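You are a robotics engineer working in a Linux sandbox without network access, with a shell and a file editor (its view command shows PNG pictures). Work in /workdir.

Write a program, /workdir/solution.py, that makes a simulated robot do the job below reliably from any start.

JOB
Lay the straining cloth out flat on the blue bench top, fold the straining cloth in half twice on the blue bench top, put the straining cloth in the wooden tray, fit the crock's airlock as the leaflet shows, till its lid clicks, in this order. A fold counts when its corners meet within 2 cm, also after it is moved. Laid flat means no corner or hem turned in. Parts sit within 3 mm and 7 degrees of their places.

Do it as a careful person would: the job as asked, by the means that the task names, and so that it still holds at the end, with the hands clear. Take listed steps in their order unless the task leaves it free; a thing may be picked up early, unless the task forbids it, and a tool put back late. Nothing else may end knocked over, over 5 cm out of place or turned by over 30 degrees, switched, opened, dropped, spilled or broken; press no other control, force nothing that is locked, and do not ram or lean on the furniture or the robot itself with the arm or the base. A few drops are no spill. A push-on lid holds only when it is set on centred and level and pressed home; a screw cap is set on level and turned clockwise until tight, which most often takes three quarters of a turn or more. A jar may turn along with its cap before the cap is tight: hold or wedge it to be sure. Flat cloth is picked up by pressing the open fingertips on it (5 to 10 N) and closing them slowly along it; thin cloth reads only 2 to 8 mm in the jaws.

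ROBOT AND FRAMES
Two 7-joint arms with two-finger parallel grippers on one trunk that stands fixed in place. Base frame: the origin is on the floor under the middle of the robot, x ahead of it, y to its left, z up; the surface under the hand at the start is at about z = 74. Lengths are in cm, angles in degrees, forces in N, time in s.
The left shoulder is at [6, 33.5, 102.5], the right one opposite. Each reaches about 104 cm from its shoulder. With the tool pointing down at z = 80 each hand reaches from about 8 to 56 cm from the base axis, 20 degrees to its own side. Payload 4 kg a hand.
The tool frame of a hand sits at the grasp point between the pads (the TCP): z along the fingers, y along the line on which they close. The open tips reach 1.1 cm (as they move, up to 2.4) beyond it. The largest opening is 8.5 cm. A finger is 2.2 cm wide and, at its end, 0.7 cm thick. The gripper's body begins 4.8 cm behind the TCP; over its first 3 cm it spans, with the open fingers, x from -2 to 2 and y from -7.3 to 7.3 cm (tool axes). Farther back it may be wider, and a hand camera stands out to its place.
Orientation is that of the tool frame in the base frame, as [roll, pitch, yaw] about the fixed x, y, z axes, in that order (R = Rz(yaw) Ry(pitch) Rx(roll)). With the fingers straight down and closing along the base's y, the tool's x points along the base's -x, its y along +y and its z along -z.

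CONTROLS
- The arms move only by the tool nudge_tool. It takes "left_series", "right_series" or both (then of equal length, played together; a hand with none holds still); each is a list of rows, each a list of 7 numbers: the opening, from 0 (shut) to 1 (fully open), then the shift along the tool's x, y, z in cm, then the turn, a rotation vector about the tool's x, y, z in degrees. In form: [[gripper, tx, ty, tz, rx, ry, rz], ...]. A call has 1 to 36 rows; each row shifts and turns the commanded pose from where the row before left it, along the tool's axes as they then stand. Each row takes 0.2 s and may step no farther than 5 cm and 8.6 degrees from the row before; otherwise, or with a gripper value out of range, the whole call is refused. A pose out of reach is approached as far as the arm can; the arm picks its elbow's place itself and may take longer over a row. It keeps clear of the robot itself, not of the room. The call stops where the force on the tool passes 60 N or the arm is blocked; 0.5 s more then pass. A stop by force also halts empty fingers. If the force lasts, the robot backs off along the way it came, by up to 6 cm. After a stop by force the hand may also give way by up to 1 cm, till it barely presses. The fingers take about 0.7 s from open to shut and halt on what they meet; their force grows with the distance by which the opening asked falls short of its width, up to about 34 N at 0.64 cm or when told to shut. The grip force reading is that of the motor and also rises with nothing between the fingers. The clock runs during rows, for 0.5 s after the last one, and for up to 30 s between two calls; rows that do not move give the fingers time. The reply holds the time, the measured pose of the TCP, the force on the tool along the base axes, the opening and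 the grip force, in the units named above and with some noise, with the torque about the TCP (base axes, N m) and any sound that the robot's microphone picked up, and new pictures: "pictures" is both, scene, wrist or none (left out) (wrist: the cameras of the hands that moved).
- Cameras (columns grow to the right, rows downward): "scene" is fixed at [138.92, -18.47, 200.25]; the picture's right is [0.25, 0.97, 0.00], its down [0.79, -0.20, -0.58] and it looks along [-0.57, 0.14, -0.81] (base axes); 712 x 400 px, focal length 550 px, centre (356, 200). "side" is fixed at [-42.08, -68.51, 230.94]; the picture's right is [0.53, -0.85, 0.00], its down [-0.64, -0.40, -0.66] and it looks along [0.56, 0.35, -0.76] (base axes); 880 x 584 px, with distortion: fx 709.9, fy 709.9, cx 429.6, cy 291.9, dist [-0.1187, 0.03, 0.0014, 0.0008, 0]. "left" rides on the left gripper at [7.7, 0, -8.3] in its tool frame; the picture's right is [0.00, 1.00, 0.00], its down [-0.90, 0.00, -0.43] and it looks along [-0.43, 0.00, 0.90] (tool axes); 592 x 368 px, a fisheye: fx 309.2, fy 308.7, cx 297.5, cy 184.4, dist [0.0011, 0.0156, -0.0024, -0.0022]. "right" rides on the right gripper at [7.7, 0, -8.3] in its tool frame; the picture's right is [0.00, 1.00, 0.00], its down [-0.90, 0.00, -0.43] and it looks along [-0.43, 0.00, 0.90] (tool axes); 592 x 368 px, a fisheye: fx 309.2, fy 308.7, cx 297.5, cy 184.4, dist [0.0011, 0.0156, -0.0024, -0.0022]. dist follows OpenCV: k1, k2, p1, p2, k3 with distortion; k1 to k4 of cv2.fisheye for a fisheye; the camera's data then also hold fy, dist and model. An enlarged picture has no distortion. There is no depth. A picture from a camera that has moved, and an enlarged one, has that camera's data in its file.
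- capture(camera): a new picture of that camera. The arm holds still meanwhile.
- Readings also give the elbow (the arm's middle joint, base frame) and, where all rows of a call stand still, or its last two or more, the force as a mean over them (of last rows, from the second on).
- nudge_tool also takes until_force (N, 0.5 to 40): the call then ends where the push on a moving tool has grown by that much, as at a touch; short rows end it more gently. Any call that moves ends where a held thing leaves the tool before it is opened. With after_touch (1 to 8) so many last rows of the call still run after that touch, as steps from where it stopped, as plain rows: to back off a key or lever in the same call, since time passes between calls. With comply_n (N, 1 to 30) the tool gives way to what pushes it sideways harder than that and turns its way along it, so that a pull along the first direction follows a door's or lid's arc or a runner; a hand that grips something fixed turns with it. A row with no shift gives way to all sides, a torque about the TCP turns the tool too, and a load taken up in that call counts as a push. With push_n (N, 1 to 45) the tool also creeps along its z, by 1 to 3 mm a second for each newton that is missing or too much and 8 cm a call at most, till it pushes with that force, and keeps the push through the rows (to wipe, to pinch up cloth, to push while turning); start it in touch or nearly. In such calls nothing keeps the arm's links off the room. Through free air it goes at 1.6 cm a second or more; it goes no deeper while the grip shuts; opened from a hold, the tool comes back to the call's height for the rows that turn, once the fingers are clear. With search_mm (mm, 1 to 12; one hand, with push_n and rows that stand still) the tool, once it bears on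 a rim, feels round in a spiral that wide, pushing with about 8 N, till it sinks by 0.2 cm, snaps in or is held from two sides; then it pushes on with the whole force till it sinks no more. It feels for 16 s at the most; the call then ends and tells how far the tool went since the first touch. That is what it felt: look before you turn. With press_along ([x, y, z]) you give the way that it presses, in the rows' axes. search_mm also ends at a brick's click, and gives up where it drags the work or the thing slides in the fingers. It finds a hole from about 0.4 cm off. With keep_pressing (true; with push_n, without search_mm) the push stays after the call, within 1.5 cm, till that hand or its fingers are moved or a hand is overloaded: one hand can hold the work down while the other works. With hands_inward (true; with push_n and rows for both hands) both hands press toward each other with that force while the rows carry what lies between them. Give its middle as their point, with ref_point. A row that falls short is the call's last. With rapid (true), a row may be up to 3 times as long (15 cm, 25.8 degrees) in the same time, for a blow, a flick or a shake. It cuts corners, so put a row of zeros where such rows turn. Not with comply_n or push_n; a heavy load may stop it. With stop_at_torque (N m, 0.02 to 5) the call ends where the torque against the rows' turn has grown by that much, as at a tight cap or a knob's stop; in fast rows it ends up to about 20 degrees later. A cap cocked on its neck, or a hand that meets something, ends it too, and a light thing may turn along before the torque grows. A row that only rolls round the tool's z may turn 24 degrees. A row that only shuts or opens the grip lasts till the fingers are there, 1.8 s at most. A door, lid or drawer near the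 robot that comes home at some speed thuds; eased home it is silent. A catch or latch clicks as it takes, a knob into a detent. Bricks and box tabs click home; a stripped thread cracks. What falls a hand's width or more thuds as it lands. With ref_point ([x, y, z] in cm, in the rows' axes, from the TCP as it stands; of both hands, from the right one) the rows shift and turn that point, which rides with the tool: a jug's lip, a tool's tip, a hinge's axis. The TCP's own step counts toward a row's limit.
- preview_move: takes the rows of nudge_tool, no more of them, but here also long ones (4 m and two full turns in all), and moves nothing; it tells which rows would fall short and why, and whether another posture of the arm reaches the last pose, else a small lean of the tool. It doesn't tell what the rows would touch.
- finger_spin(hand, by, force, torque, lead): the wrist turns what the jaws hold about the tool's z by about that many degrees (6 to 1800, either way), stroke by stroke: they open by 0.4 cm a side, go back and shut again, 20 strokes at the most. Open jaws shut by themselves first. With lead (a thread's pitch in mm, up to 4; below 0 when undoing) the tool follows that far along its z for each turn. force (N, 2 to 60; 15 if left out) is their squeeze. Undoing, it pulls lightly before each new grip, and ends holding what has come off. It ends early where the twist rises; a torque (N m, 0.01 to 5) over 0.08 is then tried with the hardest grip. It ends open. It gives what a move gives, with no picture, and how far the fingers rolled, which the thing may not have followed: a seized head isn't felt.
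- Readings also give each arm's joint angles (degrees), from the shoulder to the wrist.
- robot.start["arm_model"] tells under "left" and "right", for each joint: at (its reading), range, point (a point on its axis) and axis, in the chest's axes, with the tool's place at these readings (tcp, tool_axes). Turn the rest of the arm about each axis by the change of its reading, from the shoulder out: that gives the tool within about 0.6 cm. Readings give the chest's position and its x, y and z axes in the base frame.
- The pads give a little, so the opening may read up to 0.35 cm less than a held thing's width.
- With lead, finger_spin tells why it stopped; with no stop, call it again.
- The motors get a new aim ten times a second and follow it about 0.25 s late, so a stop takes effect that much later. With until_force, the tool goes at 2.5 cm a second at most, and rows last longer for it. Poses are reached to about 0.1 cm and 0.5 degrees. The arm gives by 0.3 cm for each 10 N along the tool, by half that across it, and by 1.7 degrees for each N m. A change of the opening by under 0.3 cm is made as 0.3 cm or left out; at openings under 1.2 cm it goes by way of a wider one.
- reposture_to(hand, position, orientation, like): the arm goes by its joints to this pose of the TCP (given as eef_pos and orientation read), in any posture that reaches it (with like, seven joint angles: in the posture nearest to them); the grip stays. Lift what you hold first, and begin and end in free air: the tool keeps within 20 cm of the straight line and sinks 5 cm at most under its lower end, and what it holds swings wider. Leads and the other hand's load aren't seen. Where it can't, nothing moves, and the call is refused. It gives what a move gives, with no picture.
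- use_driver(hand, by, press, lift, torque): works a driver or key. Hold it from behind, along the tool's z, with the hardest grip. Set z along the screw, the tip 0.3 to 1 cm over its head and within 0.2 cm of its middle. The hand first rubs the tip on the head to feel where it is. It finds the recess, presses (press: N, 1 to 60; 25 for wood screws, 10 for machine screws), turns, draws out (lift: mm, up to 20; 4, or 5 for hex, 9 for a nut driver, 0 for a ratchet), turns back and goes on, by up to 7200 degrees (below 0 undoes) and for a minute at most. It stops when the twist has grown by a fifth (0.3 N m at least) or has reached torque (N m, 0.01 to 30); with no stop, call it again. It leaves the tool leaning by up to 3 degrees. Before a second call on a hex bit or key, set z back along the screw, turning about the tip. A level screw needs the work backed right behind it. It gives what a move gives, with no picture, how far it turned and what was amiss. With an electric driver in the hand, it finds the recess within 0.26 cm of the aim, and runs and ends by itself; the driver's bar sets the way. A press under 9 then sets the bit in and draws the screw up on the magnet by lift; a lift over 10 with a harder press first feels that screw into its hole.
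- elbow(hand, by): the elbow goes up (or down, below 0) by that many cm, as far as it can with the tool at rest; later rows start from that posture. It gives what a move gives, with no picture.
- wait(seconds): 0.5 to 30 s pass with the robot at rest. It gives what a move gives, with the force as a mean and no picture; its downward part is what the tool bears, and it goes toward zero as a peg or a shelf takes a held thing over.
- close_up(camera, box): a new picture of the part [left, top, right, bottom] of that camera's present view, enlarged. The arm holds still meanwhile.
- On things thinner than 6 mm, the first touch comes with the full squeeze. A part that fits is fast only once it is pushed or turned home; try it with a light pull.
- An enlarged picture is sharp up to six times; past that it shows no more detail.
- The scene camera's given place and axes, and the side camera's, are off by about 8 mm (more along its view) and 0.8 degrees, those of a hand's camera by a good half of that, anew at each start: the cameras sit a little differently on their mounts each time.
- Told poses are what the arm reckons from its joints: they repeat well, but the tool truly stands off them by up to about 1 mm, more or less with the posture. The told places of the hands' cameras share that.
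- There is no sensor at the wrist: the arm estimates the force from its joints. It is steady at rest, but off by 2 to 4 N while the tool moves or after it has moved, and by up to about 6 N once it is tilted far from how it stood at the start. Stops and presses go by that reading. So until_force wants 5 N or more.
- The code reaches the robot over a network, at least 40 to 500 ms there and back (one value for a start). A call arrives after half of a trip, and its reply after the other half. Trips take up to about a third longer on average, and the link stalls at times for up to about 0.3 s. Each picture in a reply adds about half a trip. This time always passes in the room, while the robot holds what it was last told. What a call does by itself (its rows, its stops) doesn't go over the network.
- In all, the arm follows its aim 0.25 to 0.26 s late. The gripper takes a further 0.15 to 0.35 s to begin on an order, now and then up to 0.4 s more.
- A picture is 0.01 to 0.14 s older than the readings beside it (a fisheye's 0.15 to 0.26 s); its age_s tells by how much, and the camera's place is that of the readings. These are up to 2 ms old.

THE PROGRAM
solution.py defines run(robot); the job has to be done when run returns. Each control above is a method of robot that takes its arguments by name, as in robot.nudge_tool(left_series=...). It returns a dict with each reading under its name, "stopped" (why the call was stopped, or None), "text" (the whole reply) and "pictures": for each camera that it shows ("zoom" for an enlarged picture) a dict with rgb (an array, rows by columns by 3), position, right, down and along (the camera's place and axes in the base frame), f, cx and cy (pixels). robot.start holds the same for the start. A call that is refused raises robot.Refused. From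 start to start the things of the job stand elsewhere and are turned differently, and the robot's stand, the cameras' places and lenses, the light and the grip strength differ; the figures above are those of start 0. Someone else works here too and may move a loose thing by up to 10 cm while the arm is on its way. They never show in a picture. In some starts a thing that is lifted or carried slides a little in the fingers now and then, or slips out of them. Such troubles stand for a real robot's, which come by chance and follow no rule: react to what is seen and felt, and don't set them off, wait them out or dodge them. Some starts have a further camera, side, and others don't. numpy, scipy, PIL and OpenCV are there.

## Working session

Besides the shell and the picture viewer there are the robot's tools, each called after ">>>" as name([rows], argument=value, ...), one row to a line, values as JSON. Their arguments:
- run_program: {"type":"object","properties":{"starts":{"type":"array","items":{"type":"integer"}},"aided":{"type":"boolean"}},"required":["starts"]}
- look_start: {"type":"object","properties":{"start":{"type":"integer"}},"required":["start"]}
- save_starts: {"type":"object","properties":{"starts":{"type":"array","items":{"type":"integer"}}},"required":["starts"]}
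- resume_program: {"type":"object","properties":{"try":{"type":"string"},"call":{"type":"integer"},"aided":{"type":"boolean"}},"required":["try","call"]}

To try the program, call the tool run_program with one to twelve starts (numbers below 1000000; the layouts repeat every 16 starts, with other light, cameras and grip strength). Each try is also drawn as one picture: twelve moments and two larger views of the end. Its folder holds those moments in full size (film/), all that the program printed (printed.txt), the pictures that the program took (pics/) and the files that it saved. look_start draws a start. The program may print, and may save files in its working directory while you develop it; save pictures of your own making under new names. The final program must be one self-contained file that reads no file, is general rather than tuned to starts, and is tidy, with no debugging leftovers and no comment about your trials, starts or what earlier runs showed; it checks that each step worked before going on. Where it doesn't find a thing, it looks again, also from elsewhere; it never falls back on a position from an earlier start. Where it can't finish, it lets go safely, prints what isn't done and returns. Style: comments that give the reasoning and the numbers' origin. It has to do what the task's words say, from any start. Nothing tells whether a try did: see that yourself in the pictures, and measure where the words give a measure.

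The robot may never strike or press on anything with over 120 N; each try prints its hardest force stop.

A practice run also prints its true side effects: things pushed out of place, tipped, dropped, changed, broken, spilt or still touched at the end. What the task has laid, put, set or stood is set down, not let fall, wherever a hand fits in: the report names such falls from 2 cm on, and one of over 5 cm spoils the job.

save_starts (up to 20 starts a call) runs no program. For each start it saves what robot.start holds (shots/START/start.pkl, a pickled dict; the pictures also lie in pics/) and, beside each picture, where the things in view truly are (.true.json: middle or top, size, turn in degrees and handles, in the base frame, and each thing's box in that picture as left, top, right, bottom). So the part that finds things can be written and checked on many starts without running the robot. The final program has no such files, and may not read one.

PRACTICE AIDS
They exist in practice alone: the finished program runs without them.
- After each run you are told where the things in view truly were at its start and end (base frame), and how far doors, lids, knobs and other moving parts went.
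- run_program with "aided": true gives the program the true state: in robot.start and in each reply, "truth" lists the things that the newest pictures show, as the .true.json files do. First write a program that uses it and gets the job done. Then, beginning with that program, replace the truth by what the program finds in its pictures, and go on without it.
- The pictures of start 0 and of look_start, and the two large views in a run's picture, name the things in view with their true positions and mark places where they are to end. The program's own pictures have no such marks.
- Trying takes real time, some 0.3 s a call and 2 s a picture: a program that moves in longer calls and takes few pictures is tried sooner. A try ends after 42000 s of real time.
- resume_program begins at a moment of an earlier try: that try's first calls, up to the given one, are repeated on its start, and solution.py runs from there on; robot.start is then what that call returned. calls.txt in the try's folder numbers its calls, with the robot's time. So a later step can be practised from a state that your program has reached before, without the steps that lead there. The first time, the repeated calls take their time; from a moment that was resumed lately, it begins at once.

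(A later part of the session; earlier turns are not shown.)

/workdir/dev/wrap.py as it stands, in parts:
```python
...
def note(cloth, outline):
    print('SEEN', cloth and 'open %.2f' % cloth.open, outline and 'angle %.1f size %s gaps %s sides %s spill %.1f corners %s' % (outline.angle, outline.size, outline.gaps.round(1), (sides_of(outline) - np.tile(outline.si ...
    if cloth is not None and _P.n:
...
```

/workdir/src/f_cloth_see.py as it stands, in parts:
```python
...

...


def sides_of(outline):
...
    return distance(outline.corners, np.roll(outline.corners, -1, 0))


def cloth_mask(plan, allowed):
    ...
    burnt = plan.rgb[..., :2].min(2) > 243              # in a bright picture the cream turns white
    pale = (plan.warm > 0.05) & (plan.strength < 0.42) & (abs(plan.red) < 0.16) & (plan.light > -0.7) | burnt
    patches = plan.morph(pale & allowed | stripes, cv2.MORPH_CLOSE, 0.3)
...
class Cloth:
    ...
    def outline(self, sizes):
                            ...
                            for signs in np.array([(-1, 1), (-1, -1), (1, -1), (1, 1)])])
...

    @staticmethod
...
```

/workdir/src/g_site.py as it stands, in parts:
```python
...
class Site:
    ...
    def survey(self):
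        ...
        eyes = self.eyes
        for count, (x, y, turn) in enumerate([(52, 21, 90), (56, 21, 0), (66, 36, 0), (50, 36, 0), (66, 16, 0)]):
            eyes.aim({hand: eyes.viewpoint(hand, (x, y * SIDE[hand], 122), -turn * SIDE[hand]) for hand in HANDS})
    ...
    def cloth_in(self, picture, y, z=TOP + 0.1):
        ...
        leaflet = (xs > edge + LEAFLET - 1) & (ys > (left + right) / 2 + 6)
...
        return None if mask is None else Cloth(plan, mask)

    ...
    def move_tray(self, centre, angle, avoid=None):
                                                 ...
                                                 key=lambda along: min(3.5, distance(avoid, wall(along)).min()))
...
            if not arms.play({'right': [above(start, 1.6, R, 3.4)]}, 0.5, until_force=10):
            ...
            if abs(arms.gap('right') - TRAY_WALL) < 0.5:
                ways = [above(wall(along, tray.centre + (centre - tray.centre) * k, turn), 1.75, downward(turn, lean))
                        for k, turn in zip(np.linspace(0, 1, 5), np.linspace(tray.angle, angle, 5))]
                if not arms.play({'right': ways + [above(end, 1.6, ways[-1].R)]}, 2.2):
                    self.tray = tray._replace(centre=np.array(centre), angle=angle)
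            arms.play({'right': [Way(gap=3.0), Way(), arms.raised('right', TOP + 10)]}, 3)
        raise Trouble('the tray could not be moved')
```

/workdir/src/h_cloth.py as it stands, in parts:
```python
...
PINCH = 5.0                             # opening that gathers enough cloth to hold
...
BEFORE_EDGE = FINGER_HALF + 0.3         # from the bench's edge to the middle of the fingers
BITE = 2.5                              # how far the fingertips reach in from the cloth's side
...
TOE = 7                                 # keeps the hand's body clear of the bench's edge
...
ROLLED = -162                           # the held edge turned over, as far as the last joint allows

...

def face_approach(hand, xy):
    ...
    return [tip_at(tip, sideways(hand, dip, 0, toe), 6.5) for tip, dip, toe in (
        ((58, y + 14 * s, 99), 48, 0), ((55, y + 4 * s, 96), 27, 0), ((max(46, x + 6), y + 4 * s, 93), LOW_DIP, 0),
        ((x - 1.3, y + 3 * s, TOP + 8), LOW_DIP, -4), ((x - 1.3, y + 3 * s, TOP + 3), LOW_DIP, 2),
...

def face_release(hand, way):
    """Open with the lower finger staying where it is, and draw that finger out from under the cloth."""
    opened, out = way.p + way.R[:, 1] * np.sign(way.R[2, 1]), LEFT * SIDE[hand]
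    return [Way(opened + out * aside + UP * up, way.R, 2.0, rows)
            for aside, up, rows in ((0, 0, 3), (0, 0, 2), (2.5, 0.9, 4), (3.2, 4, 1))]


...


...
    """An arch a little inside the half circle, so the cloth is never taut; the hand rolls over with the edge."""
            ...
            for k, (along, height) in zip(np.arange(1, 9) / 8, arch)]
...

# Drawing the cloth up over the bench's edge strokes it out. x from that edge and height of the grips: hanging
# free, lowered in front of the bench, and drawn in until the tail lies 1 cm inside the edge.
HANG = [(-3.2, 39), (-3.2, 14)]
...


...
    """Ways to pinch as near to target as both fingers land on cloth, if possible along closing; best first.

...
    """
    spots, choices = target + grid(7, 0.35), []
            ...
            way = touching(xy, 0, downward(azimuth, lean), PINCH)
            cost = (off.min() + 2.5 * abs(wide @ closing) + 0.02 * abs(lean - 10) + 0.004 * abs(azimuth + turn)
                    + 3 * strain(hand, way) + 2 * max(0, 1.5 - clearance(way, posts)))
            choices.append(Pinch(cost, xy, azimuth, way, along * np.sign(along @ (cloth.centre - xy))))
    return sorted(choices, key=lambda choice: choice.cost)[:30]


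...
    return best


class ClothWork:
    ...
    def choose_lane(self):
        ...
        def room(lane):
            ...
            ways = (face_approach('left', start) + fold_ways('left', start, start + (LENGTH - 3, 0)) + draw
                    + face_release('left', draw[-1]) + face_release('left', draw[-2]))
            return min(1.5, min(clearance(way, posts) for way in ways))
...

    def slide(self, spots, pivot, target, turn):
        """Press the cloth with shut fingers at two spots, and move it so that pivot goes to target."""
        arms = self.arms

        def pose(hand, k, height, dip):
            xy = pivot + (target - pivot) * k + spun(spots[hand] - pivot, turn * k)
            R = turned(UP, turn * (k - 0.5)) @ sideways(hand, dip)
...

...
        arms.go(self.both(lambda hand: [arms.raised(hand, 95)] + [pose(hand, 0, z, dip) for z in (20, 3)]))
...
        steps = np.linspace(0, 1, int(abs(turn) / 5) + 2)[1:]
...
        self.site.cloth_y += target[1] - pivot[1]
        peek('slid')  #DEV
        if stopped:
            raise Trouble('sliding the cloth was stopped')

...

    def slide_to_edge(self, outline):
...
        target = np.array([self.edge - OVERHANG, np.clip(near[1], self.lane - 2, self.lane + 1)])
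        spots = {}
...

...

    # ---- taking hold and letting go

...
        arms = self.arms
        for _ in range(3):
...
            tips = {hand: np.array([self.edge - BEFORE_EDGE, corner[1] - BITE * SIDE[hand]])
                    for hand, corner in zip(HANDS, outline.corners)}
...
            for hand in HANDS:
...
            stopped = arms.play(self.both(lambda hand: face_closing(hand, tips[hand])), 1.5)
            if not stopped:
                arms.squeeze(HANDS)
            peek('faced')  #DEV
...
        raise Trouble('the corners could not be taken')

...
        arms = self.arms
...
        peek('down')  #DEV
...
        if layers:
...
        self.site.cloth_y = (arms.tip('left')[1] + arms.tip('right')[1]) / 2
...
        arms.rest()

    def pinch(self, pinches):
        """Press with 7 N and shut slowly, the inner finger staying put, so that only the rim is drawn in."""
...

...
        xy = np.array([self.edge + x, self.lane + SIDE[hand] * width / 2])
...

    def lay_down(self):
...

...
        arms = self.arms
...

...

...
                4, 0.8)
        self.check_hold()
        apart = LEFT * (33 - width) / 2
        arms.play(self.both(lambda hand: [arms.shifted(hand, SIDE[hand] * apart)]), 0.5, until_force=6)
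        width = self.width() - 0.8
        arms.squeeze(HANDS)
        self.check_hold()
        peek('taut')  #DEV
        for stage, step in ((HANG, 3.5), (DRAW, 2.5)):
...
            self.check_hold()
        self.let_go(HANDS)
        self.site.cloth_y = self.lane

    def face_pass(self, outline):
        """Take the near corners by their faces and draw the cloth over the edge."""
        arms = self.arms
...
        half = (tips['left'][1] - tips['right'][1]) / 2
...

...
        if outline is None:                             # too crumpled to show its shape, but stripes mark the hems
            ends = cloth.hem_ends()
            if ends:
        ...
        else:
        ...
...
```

View /workdir/v/a.png

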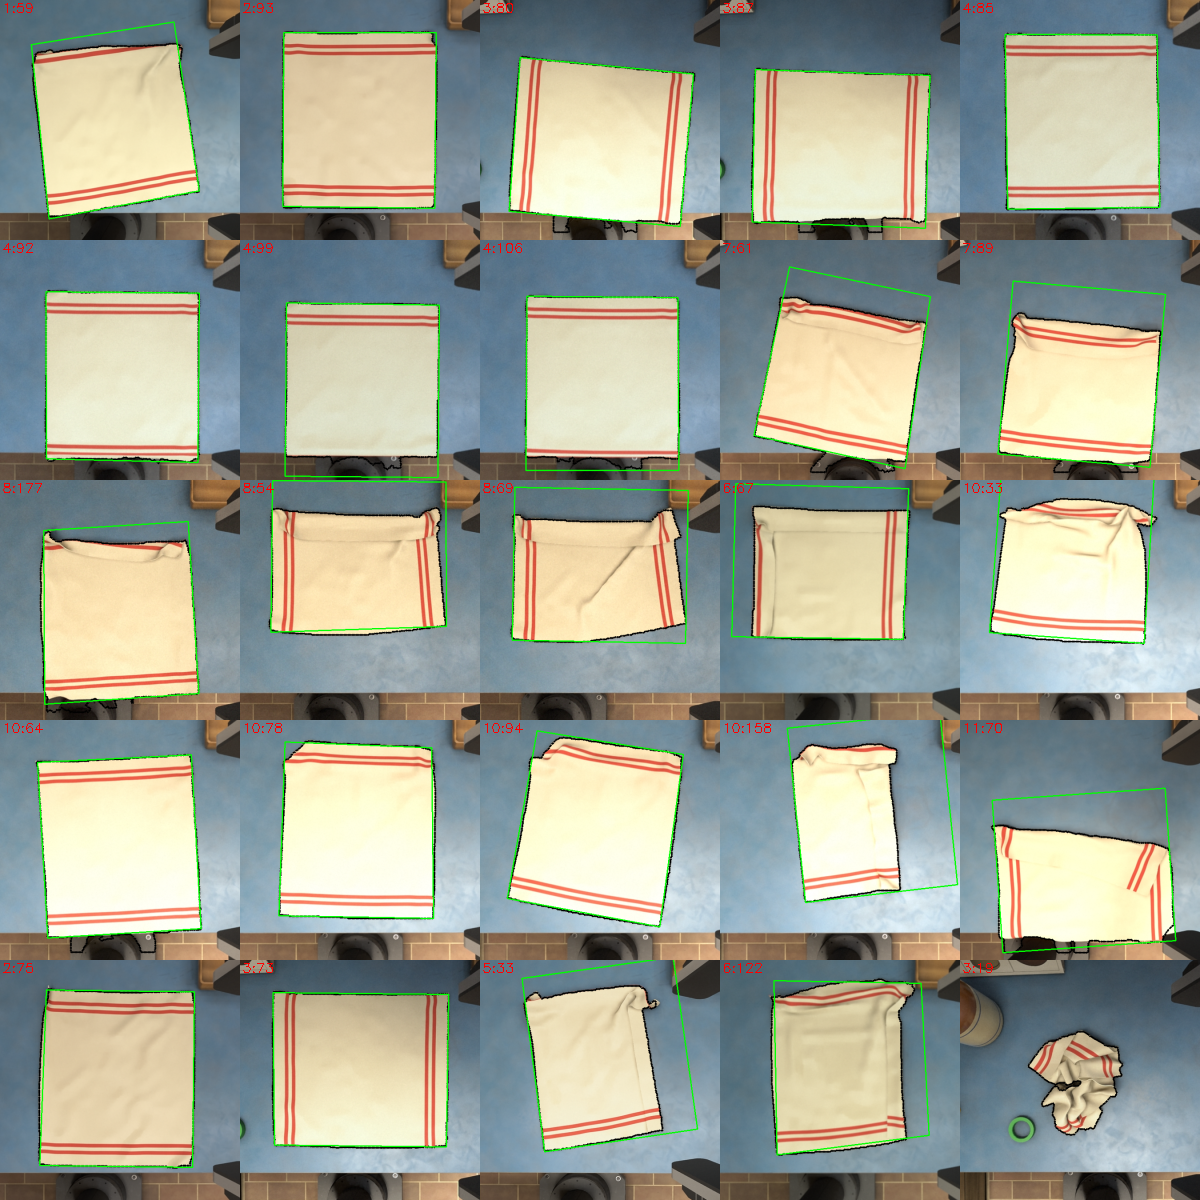

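```bash
cd /workdir; python3 - <<'E'
from ed import *
# ---- perception
sub('g_site.py',"        mask = cloth_mask(plan, (xs > edge - 4.5) & (ys > right + 0.3) & ~leaflet & ~plan.hidden_by(posts))\n",
"""        overhang = (xs > edge - 4.5) & (plan.light > 0)     # the floor and the robot's stand are darker than the top
        mask = cloth_mask(plan, ((xs > edge) | overhang) & (ys > right + 0.3) & ~leaflet & ~plan.hidden_by(posts))
""")
sub('f_cloth_see.py','''# Corners go near left, near right, far right, far left. size is (depth, width), as it should be; a gap is how
# far the cloth falls short of a corner, and spill how far it sticks out of the rectangle.
Outline = namedtuple('Outline', 'corners angle size gaps spill')


def sides_of(outline):
    """Lengths of the near, right, far and left side, less what they should be."""
    return distance(outline.corners, np.roll(outline.corners, -1, 0)) - np.tile(outline.size[::-1], 2)
''','''# Corners go near left, near right, far right, far left. size is (depth, width), as it should be. The tips are
# where the cloth comes nearest to the corners, the gaps how near, and spill how far it sticks out of the rectangle.
Outline = namedtuple('Outline', 'corners angle size tips gaps spill')


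def sides_of(outline):
    """Lengths of the near, right, far and left side."""
    return distance(outline.corners, np.roll(outline.corners, -1, 0))
''')
sub('f_cloth_see.py','''        gaps = distance(rim[:, None], corners).min(0)
        return Outline(self.centre + spun(corners + middle, angle), angle, size, gaps, (abs(rim) - size / 2).max())
''','''        corners = self.centre + spun(corners + middle, angle)
        tips = self.rim[distance(self.rim[:, None], corners).argmin(0)]
        if distance(tips, corners)[:2].max() > 2 and distance(*tips[:2]) > size[1] - 0.8:
            corners[:2] = tips[:2]                      # the near side is all there, only askew
        return Outline(corners, angle, size, tips, distance(tips, corners), (abs(rim) - size / 2).max())
''')
sub('f_cloth_see.py',"    pale = ((plan.warm > 0.05) & (plan.strength < 0.42) & (abs(plan.red) < 0.16) & (plan.light > -0.7) | burnt)","    pale = (plan.warm > 0.05) & (plan.strength < 0.42) & (abs(plan.red) < 0.16) & (plan.light > -0.7) | burnt")
# ---- tray
sub('g_site.py','''            # Leaning forward, the hand reaches the back of the bench.
            start, R = wall(along), downward(tray.angle, 32)
''','''            start, end = wall(along), wall(along, centre, angle)
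            lean = min(range(0, 41, 2), key=lambda lean: sum(strain('right', above(xy, 1.6, downward(turn, lean)))
                                                             for xy, turn in ((start, tray.angle), (end, angle))))
            R = downward(tray.angle, lean)
''')
sub('g_site.py',"arms.go({'right': [above(start, height, R, 3.4) for height in (20, 5)]})","arms.go({'right': [eased('right', above(start, 20, R, 3.4)), above(start, 5, R, 3.4)]})")
sub('g_site.py',"1.75, downward(turn, 32))","1.75, downward(turn, lean))")
sub('g_site.py',"ways + [above(wall(along, centre, angle), 1.6, ways[-1].R)]","ways + [above(end, 1.6, ways[-1].R)]")
sub('g_site.py',"[Way(gap=3.0), Way(), arms.shifted('right', 6 * UP)]","[Way(gap=3.0), Way(), arms.raised('right', TOP + 10)]")
sub('g_site.py',"[(52, 21, 90), (52, 21, 0), (62, 36, 0), (48, 36, 0), (62, 16, 0)]","[(52, 21, 90), (56, 21, 0), (66, 36, 0), (50, 36, 0), (66, 16, 0)]")
# ---- cloth handling
f='h_cloth.py'
sub(f,"OVERHANG = 2.8                          # a finger's width and a margin; more than that droops\nBEFORE_EDGE = FINGER_HALF + 0.35 ","OVERHANG = 2.0                          # most of a finger's width; more than that droops and gets creased\nBEFORE_EDGE = FINGER_HALF + 0.3  ")
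sub(f,"ROLLED = -162 ","LAYER = 0.2                             # the cloth's thickness\nROLLED = -162 ")
sub(f,"Pinch = namedtuple('Pinch', 'cost xy way inward')","Pinch = namedtuple('Pinch', 'cost xy azimuth way inward')")
sub(f,"((58, y + 14 * s, 99), 60, 0), ","((58, y + 14 * s, 99), 48, 0), ")
between(f,"def face_release(","def fold_ways(",'''def face_release(hand, way):
    """Open with the lower finger staying where it is, and draw that finger out from under the cloth."""
    opened, out = way.p + way.R[:, 1] * np.sign(way.R[2, 1]), LEFT * SIDE[hand]
    return [Way(opened + out * aside + UP * up, way.R, 2.0, rows)
            for aside, up, rows in ((0, 0, 3), (0, 0, 2), (2.5, 0.9, 4), (3.2, 4, 1))]


def smoothing(hand, way, layers):
    """A corner that was held keeps a curl. Shut fingers stroke it outward, just clear of the flat cloth."""
    outward = np.array([1, SIDE[hand]])
    corner = (way.p + TIP * way.R[:, 2])[:2] + outward * (OVERHANG - BEFORE_EDGE, BITE)
    return [touching(corner - outward * inside, layers * LAYER + height, way.R)._replace(rows=rows)
            for inside, height, rows in ((3, 3.5, 3), (3, 0.5, 2), (1.5, 0.25, 2), (0, 0.15, 3), (-0.5, 3, 1))]


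''')
sub(f,'''HANG = [(-3.2, 39), (-3.2, 14)]
DRAW = [(3, 4.5), (20, 4), (37.7, 4), (38.7, 2.5), (38.7, 0.4)]
''','''HANG = [(-3.2, 39), (-3.2, 14)]
DRAW = [(3, 4.5), (20, 4), (38.8, 4), (39.8, 2.5), (39.8, 0.4)]
''')
sub(f,"until the tail lies 1.5 cm inside the edge","until the tail lies 1 cm inside the edge")
sub(f,"def pinch_choices(hand, cloth, target, closing, posts):\n    \"\"\"Ways to pinch as near to target as both fingers land on cloth, if possible along closing; best first.\"\"\"",
      "def pinch_choices(hand, cloth, target, closing, posts, turn=0.0):\n    \"\"\"Ways to pinch as near to target as both fingers land on cloth, if possible along closing; best first.\n\n    turn is how far the cloth will be turned afterward.\n    \"\"\"")
sub(f,"0.02 * abs(lean - 10) + 0.004 * abs(azimuth)\n","0.02 * abs(lean - 10) + 0.004 * abs(azimuth + turn)\n")
sub(f,"Pinch(cost, xy, way, along","Pinch(cost, xy, azimuth, way, along")
sub(f,'''    return sorted(choices, key=lambda choice: choice.cost)[:30]
''','''    return sorted(choices, key=lambda choice: choice.cost)[:30]


def pinch_pair(cloth, targets, posts):
    """Cost and pinches of the best way to take hold at two targets, each a place and a direction of closing."""
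    turn = wrap(90 - angle_of(targets[0][0] - targets[1][0]))
    lefts, rights = (pinch_choices(hand, cloth, *target, posts, turn) for hand, target in zip(HANDS, targets))
    best = (np.inf, None)
    for left in lefts:
        for right in rights:
            if left.cost + right.cost < best[0]:
                room = hands_apart(left.way, right.way)
                cost = left.cost + right.cost + 2 * max(0, 4 - room)
                if room > 1.5 and cost < best[0]:
                    best = (cost, {'left': left, 'right': right})
    return best
''')
sub(f,"+ face_release('left', draw[-1]) + face_release('left', draw[-2]))","+ face_release('left', draw[-1]) + face_release('left', draw[-2]))")
between(f,"    def slide(self","    # ---- taking hold",'''    def slide(self, spots, pivot, target, turn):
        """Press the cloth with shut fingers at two spots, and move it so that pivot goes to target."""
        arms = self.arms

        def pose(hand, k, height, dip):
            xy = pivot + (target - pivot) * k + spun(spots[hand] - pivot, turn * k)
            R = turned(UP, turn * (k - 0.5)) @ sideways(hand, dip)
            return touching(xy, height, within_reach(hand, np.r_[xy, TOP + height], R))

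        dip = max((80, 70, 60), key=lambda dip: min(6, hands_apart(*(pose(hand, 1, 0, dip) for hand in HANDS))))
        arms.go(self.both(lambda hand: [arms.raised(hand, 95)] + [pose(hand, 0, z, dip) for z in (20, 3)]))
        arms.play(self.both(lambda hand: [pose(hand, 0, 0.7, dip)]), 1.1)
        steps = np.linspace(0, 1, int(abs(turn) / 5) + 2)[1:]
        # The force reading is off by up to 4 N, and with less than 3 N the fingers slip on the cloth.
        stopped = arms.play(self.both(lambda hand: [Way(rows=8)] + [pose(hand, k, 0.7, dip) for k in steps] + [Way()]),
                            1.5, push_n=8, press_along=self.down(HANDS))
        apart = unit(arms.p['left'] - arms.p['right'])
        arms.play(self.both(lambda hand: [arms.shifted(hand, 1.5 * UP),
                                          arms.shifted(hand, 6 * UP + 2 * SIDE[hand] * apart)]))
        self.site.cloth_y += target[1] - pivot[1]
        peek('slid')  #DEV
        if stopped:
            raise Trouble('sliding the cloth was stopped')

    def quarter_turn(self, outline):
        """Turn the folded cloth to the left. Each hand presses near the side that goes ahead, so nothing buckles."""
        middle, (depth, width) = outline.corners.mean(0), outline.size
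        spots = self.both(lambda hand: middle + SIDE[hand] * spun((5 - depth / 2, width / 2 - 5), outline.angle))
        self.slide(spots, middle, np.array([self.edge + 3 + width / 2, self.lane]), 90 - outline.angle)
        return self.see(outline.size[::-1])

    def slide_to_edge(self, outline):
        """Make the near side overhang, each hand leading with the side that goes ahead."""
        near, angle = outline.corners[:2].mean(0), angle_of(outline.corners[0] - outline.corners[1]) - 90
        target = np.array([self.edge - OVERHANG, np.clip(near[1], self.lane - 2, self.lane + 1)])
        spots = {}
        for hand, corner, gap in zip(HANDS, outline.corners, outline.gaps[::-1]):
            along = 6.5 if corner[0] > target[0] - 0.9 else max(6.5, outline.size[0] - gap - 6.5)
            spots[hand] = corner + spun((along, -4.5 * SIDE[hand]), angle)
        self.slide(spots, near, target, -angle)

    def see(self, size):
        """The outline of the cloth, which has to be a rectangle of this size."""
        cloth = self.site.see_cloth()
        outline = cloth.outline([size])
        note(cloth, outline)  #DEV
        if outline.spill > 3 or outline.gaps[2:].max() > 3:
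            raise Trouble('the cloth has lost its shape')
        return outline

    def see_again(self, earlier, flat):
        """What overhangs droops out of sight, so a flat cloth's near corners are reckoned from its far ones."""
        if not flat:
            cloth = self.site.see_cloth()
            note(cloth, cloth.outline([earlier.size]))  #DEV
            return cloth.outline([earlier.size])
        outline = self.see(earlier.size)
        outline.corners[:2, 0] = outline.corners[:1:-1, 0] - sides_of(earlier)[::-2] * heading(outline.angle)[0]
        return outline

    def at_edge(self, outline, flat=True):
        """Slide the cloth until it is seen to overhang as it should. Returns the outline there."""
        for _ in range(5):
            x, y = outline.corners[:2].T
            if abs(self.edge - OVERHANG - x).max() < (0.7 if flat else 1) and abs(y.mean() - self.lane) < 4:
                return outline
            self.slide_to_edge(outline)
            outline = self.see_again(outline, flat)
        raise Trouble("the cloth would not slide to the bench's edge")

''')
between(f,"    def take_corners(self","    def pinch(self",'''    def take_corners(self, outline, flat=True):
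        """Take the near corners by their faces. Returns the outline at that time and where the fingertips are."""
        arms = self.arms
        for _ in range(3):
            outline = self.at_edge(outline, flat)
            tips = {hand: np.array([self.edge - BEFORE_EDGE, corner[1] - BITE * SIDE[hand]])
                    for hand, corner in zip(HANDS, outline.corners)}
            approach = self.both(lambda hand: face_approach(hand, tips[hand]))
            arms.go(self.both(lambda hand: [arms.raised(hand, 98), approach[hand][0]]), 4.8, 1.5)
            for hand in HANDS:
                arms.lift_elbow(hand, 20)
            arms.go(self.both(lambda hand: approach[hand][1:]), 4.5, 0.35)
            stopped = arms.play(self.both(lambda hand: face_closing(hand, tips[hand])), 1.5)
            if not stopped:
                arms.squeeze(HANDS)
            peek('faced')  #DEV
            if not stopped and len(self.holders()) == 2:
                return outline, tips
            print('The fingers missed a corner.')
            arms.play(self.both(lambda hand: [Way(gap=6.5)] + approach[hand][::-1]), 3)
            outline = self.see_again(outline, flat)
        raise Trouble('the corners could not be taken')

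    def let_go_of_faces(self, layers=None):
        """If told how many layers lie there, smooth the corners too."""
        arms = self.arms
        held = self.both(lambda hand: Way(arms.p[hand], arms.R[hand]))
        peek('down')  #DEV
        arms.play(self.both(lambda hand: face_release(hand, held[hand])))
        peek('free')  #DEV
        if layers:
            arms.play(self.both(lambda hand: smoothing(hand, held[hand], layers)))
        self.site.cloth_y = (arms.tip('left')[1] + arms.tip('right')[1]) / 2
        tips = self.both(lambda hand: arms.tip(hand) + 10 * UP + 2 * SIDE[hand] * LEFT)
        arms.play(self.both(lambda hand: [eased(hand, tip_at(tips[hand], within_reach(hand, tips[hand], held[hand].R)))]))
        arms.rest()

''')
sub(f,'''    def carried(self, hand, x, height, width):
        xy = np.array([self.edge + x, self.lane + SIDE[hand] * width / 2])
        return above(xy, height, within_reach(hand, np.r_[xy, TOP + height], sideways(hand, 80)))
''','''    def carried(self, hand, x, height, width, azimuth=0.0):
        xy = np.array([self.edge + x, self.lane + SIDE[hand] * width / 2])
        R = sideways(hand, 80, -SIDE[hand] * azimuth)
        return above(xy, height, within_reach(hand, np.r_[xy, TOP + height], R))
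''')
between(f,"    def pinch_pass(self","    def face_pass(self",'''    def pinch_pass(self, pinches):
        """Pinch with both hands, stretch the cloth between them and draw it over the edge."""
        arms = self.arms
        self.pinch(pinches)
        left, right = (pinches[hand].xy for hand in HANDS)
        width, x = np.clip(self.width(), 13, 24), (left[0] + right[0]) / 2 - self.edge
        turn = wrap(90 - angle_of(left - right))

        def pose(hand, x, height):
            untwisted = pinches[hand].azimuth + turn        # more than a quarter turn from there rolls the side in
            return self.carried(hand, x, height, width, np.clip(0, untwisted - 90, untwisted + 90))

        arms.go(self.both(lambda hand: [arms.shifted(hand, 5 * UP), pose(hand, x / 2 + 5, 24), pose(hand, 10, 39)]),
                4, 0.8)
        self.check_hold()
        apart = LEFT * (33 - width) / 2
        arms.play(self.both(lambda hand: [arms.shifted(hand, SIDE[hand] * apart)]), 0.5, until_force=6)
        width = self.width() - 0.8
        arms.squeeze(HANDS)
        self.check_hold()
        peek('taut')  #DEV
        for stage, step in ((HANG, 3.5), (DRAW, 2.5)):
            arms.go(self.both(lambda hand: [pose(hand, *place) for place in stage]), step, 1)
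            self.check_hold()
        self.let_go(HANDS)
        self.site.cloth_y = self.lane

''')
sub(f,"tips = self.take_corners(self.slide_to_edge(outline))","tips = self.take_corners(outline, flat=False)[1]")
sub(f,"            self.check_hold()\n        self.let_go_of_faces()\n\n    def reshuffle","            self.check_hold()\n        self.let_go_of_faces(layers=1)\n\n    def reshuffle")
between(f,"    def open_further(self","    def put_in_tray(self",'''    def pinch_best_side(self, cloth, outline, tried):
        """A pass by the two neighbouring corners that lie best, so that a side that is turned in hangs free."""
        posts, options = self.site.posts(), []
        if outline is None:                             # too crumpled to show its shape, but stripes mark the hems
            ends = cloth.hem_ends()
            if ends:
                options.append((*pinch_pair(cloth, [(end, across(run)) for end, run in ends], posts), 'hem'))
        else:
            # The far corners were held last, and a pinch leaves even a true corner 3 cm or more short.
            doubts = np.r_[outline.gaps[:2], 1 + np.maximum(0, outline.gaps[2:] - 3) / 2]
            for side, corners in {'near': [0, 1], 'right': [1, 2], 'left': [3, 0], 'far': [3, 2]}.items():
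                cost, pinches = pinch_pair(cloth, [(outline.tips[k], unit(outline.corners[k] - cloth.centre))
                                                   for k in corners], posts)
                cost = doubts[corners].sum() + cost / 3 + 3 * tried.count(side) + 2 * (side == 'far')
                options.append((cost, pinches, side))
        print('SIDES', [(side, round(float(cost), 1)) for cost, _, side in options])  #DEV
        _, pinches, side = min(options, key=lambda option: option[0], default=(0, None, None))
        tried.append(side)
        if pinches:
            self.pinch_pass(pinches)
        else:
            self.reshuffle(cloth)

    def lay_flat(self):
        """Returns the outline once all four corners show and every side has its length."""
        best, tried = 0, []                             # the moves since the cloth last got more open
        for _ in range(16):
            cloth = self.site.see_cloth()
            outline = cloth.outline(WHOLE) if cloth.open >= 0.45 else None
            note(cloth, outline)  #DEV
            # Clean corners read within 0.5 cm of the rectangle's, turned ones 1.3 or more. Between lie those
            # that keep a curl, and these have to do once further passes haven't taken it out.
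            allowed = min(1.2, 0.8 + 0.2 * tried.count('faces'))
            if outline and outline.spill < 2 and max(*outline.gaps, *np.tile(outline.size[::-1], 2)
                                                     - sides_of(outline) - 0.4) <= allowed:
                return outline
            if cloth.open > best + 0.03:
                best, tried = cloth.open, []
            try:
                if len(tried) > 4:
                    best = 0
                    self.reshuffle(cloth)
                elif outline and outline.gaps[:2].max() <= 2 and cloth.open > 0.58 and tried[-3:] != ['faces'] * 3:
                    tried.append('faces')
                    self.face_pass(outline)
                else:
                    self.pinch_best_side(cloth, outline, tried)
            except Trouble as trouble:
                print('Laying the cloth flat:', trouble)
                self.lay_down()
        raise Trouble('the cloth would not lie flat')

    # ---- folding and putting away

    def fold(self, outline, layers):
        """Fold the near side of so many layers onto the far one. Returns the new outline."""
        outline, tips = self.take_corners(outline)
        ends = {}
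        for hand, near, far in zip(HANDS, outline.corners[:2], outline.corners[:1:-1]):
            along, aside = spun(tips[hand] - near, -outline.angle)
            ends[hand] = far + spun((-along, aside), outline.angle)
        for part, step in ((slice(4), 2.5), (slice(4, None), 2)):
            self.arms.go(self.both(lambda hand: fold_ways(hand, tips[hand], ends[hand], layers)[part]), step, 0.5)
            self.check_hold()
        self.let_go_of_faces(2 * layers)
        folded = self.see(outline.size * (0.5, 1))
        # Corners that miss each other by d make the whole wider by d, or deeper by half of it. The bend takes 1 cm.
        misses = sides_of(folded) * (1, 2, 1, 2) + (0, 1, 0, 1) - sides_of(outline)
        print('MISSES', misses)  #DEV
        if misses.max() > 2.2:
            raise Trouble('the corners of the fold do not meet')
        return folded

    def fold_twice(self, outline):
        return self.fold(self.quarter_turn(self.fold(outline, 1)), 2)

''')
sub(f,"def fold_ways(hand, start, end):","def fold_ways(hand, start, end, layers=1):")
sub(f,"return ways + [above(end, 0.5, ways[-1].R)]","return ways + [above(end, 0.3 + layers * LAYER, ways[-1].R)]")
sub(f,'''        self.slide_to_edge(packet)
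        site.move_tray((self.edge - OVERHANG + depth + 2 + TRAY_SIDE / 2, self.lane + 2), 0)
        outline, tips = self.grip_at_edge(packet.size)
''','''        packet = self.at_edge(packet)
        site.move_tray((self.edge - OVERHANG + depth + 3 + TRAY_SIDE / 2, self.lane + 2), 0)
        tips = self.take_corners(packet)[1]
''')
sub(f,"        self.check_in_tray(site.see_tray(), packet.size)\n\n    def check_in_tray(self, picture, size):\n        tray = self.site.tray\n","        self.check_in_tray(packet.size)\n\n    def check_in_tray(self, size):\n        self.site.see_tray()\n        tray = self.site.tray\n")
sub(f,"Cloth(plan, mask, self.edge)","Cloth(plan, mask)")
sub('/workdir/dev/wrap.py',"sides_of(outline).round(1)","(sides_of(outline) - np.tile(outline.size[::-1], 2)).round(1)")
E
sed -i 's/sides_of(o),/sides_of(o)-np.tile(o.size[::-1],2),/' t6.py; ./mk.sh dev; ./r.sh t6.py | cut -c1-200
```

```text
1854 solution.py
src/h_cloth.py: 254
1 59 open 0.90/0.88 edge 32.2 corr -0.29 (array([0.5, 0.1, 5. , 2.3]), array([-0. , -0.5, -1.9,  0.3]), [[0.3, -0.2, 0.1], [-0.2, -0.3, 0.1], [-9.3, -1.6, 0.1], [-3.7, -3.8, 1.2]])
2 93 open 1.01/0.99 edge 37.3 corr 0.17 (array([0.1, 0.5, 0.7, 0.3]), array([-0.2,  0.5, -0.1,  0.1]), [[-0.3, -0.4, 0.1], [0.1, -0.1, 0.1], [-1.0, 0.5, 1.6], [-0.1, -0.5, 0.1]])
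3 80 open 1.01/0.99 edge 37.2 corr -0.06 (array([0.2, 0.7, 0. , 0.2]), array([-0.3, -0. ,  0.2,  0.1]), [[-0.0, 0.2, 0.1], [0.3, 0.4, -0.8], [0.1, 0.1, 0.4], [0.2, -0.0, 0.2]])
3 87 open 0.98/0.98 edge 37.2 corr -0.07 (array([0.3, 1.5, 0.1, 0.1]), array([0. , 0. , 0.3, 0.1]), [[0.0, 0.2, 0.0], [0.8, 0.5, -1.6], [0.1, 0.1, 0.4], [0.2, -0.0, 0.2]])
4 85 open 1.01/1.00 edge 37.1 corr -0.42 (array([0. , 0.3, 0.2, 0.3]), array([-0.2, -0.2, -0.1,  0.4]), [[0.2, 0.8, 0.4], [0.3, 0.6, 0.1], [0.3, 0.6, 0.1], [0.4, 0.3, 0.1]])
4 92 open 0.96/0.98 edge 37.1 corr -0.41 (array([0.2, 0.9, 0.3, 0.2]), array([-0.3, -0.8,  0. , -1.4]), [[-1.1, 0.5, -1.4], [1.1, 0.8, -2.1], [0.3, 0.7, 0.1], [0.4, 0.2, 0.1]])
4 99 open 0.88/0.89 edge 37.1 corr -0.41 (array([4.7, 4.7, 0.3, 0.2]), array([-0. , -0.2, -0. , -0. ]), [[3.5, 0.2, -4.8], [5.4, 1.0, -4.5], [0.4, 0.5, 0.1], [0.5, 0.2, 0.1]])
4 106 open 0.92/0.93 edge 37.1 corr -0.36 (array([0. , 0. , 0.2, 0.2]), array([-0.7, -2.8, -0.4, -3. ]), [[-1.1, 1.0, -3.1], [0.5, 0.5, -3.1], [0.3, 0.5, 0.1], [0.4, 0.2, 0.1]])
7 61 open 0.81/0.81 edge 42.1 corr -0.1 (array([0.2, 0.2, 6.2, 6.9]), array([ 0.4, -1.4, -1.8, -0.3]), [[-0.2, 0.1, 0.2], [-0.6, 0.5, -1.1], [-10.4, 2.2, 0.3], [-10.9, 1.7, 0.4]])
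7 89 open 0.78/0.77 edge 42.1 corr -0.13 (array([0.5, 0.8, 8.6, 7.4]), array([-0. , -0.5,  0. , -0.3]), [[0.5, 0.0, 0.1], [0.3, 0.0, -1.5], [-13.5, 1.9, 0.7], [-12.3, -0.6, 0.9]])
8 177 open 0.90/0.89 edge 37.2 corr -0.04 (array([0.5, 0. , 4.5, 1.1]), array([ 0.4, -0.1, -1.7, -1. ]), [[-0.8, -0.8, -0.8], [-0.2, -0.1, 0.1], [-8.5, 2.3, 1.4], [-0.9, -2.3, 0.7]])
8 54 open 0.77/0.76 edge 37.2 corr -0.1 (array([0.5, 0.2, 6.1, 6.4]), array([ 0.5, -1.9, -0. , -0.3]), [[0.4, -0.2, 0.1], [0.1, -0.1, 0.1], [-10.0, 1.2, 0.1], [-10.7, -1.8, 0.3]])
8 69 open 0.74/0.72 edge 37.2 corr 0.01 (array([0. , 0. , 5.8, 6.1]), array([-0.7, -4.2,  0. , -0.5]), [[-0.1, -0.1, 0.1], [0.2, -1.0, 0.1], [-10.5, 1.5, 0.3], [-9.9, -0.7, 0.7]])
6 67 open 0.75/0.74 edge 32.2 corr 0.17 (array([4.6, 0.1, 5. , 6.6]), array([-0.4, -0.4,  0. ,  0. ]), [[0.2, -9.1, 1.3], [-0.2, -0.5, 0.1], [-9.9, 0.2, 0.3], [-11.4, -8.8, 0.4]])
10 33 open 0.76/0.75 edge 37.2 corr 0.12 (array([ 0.5,  0.1,  9.1, 10.4]), array([ 0.5, -0.3, -0. , -0.5]), [[0.3, -0.6, 0.1], [-0.1, -0.3, 0.1], [-10.6, -0.8, 0.8], [-10.2, -5.0, 0.1]])
10 64 open 1.02/1.00 edge 37.2 corr 0.13 (array([0.3, 0. , 0.3, 0. ]), array([0.1, 0.2, 0.2, 0.6]), [[0.2, -0.2, 0.2], [-0.3, -0.2, 0.1], [0.1, 0.2, 0.1], [-0.2, -0.3, 0.8]])
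10 78 open 0.99/0.97 edge 37.2 corr 0.11 (array([0.2, 0.1, 0.5, 3.1]), array([ 0.3, -0.6, -1.3,  0.1]), [[0.0, -0.3, 0.2], [-0.1, -0.2, 0.1], [-0.5, -0.3, 0.3], [-3.0, -1.6, 0.1]])
10 94 open 0.97/0.95 edge 37.2 corr 0.17 (array([0.2, 0.2, 0.6, 4.5]), array([ 0.5,  0.1, -1.1, -0.7]), [[0.1, -0.4, 0.2], [-0.1, -0.1, 0.1], [-0.5, -0.1, 0.1], [-6.5, -2.2, 0.1]])
10 158 open 0.55/0.54 edge 37.2 corr 0.08 (array([ 0.1, 12.9, 12.9,  6.1]), array([0.1, 0. , 0. , 0.4]), [[0.1, -0.3, 0.1], [-0.8, 16.8, 2.7], [-10.7, 18.7, 1.7], [-9.3, -5.9, 1.6]])
11 70 open 0.69/0.69 edge 32.2 corr 0.15 (array([ 1.8,  2.1, 13.4,  7.4]), array([0.3, 0. , 0. , 0. ]), [[1.4, -0.4, -1.7], [-0.2, -0.3, 0.1], [-24.9, 4.4, 0.8], [-11.7, -0.6, 0.3]])
2 75 open 1.01/0.97 edge 37.3 corr 0.16 (array([0.3, 0.8, 0.5, 0.5]), array([ 0. ,  0.4, -1.2,  0.5]), [[0.0, -0.4, 0.1], [0.1, 0.4, 0.1], [-0.3, 0.1, 0.5], [-0.1, -1.6, 1.8]])
3 73 open 1.01/0.99 edge 37.2 corr -0.02 (array([0.1, 0.3, 0. , 0.2]), array([-0.3, -0.1,  0.4, -0.2]), [[-0.1, 0.2, 0.1], [0.1, 0.3, 0.1], [0.0, 0.2, 0.4], [0.3, -0.1, 0.3]])
5 33 open 0.68/0.67 edge 37.2 corr 0.07 (array([0.2, 7.8, 9.6, 4.3]), array([0.3, 0. , 0. , 0.3]), [[0.5, -3.1, 0.1], [-0.8, 11.2, 0.9], [-10.3, 3.3, 0.3], [-2.9, -3.0, 0.1]])
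6 122 open 0.81/0.80 edge 32.2 corr 0.22 (array([0.1, 5.1, 2. , 3.5]), array([ 0.1, -4.7, -1.3,  0.2]), [[-0.1, -0.1, 0.1], [-0.7, 9.3, 0.3], [-0.7, 1.4, 1.6], [-3.2, -1.2, 0.1]])
3 19 open 0.23/0.23 edge 37.2 corr -0.07 None
```

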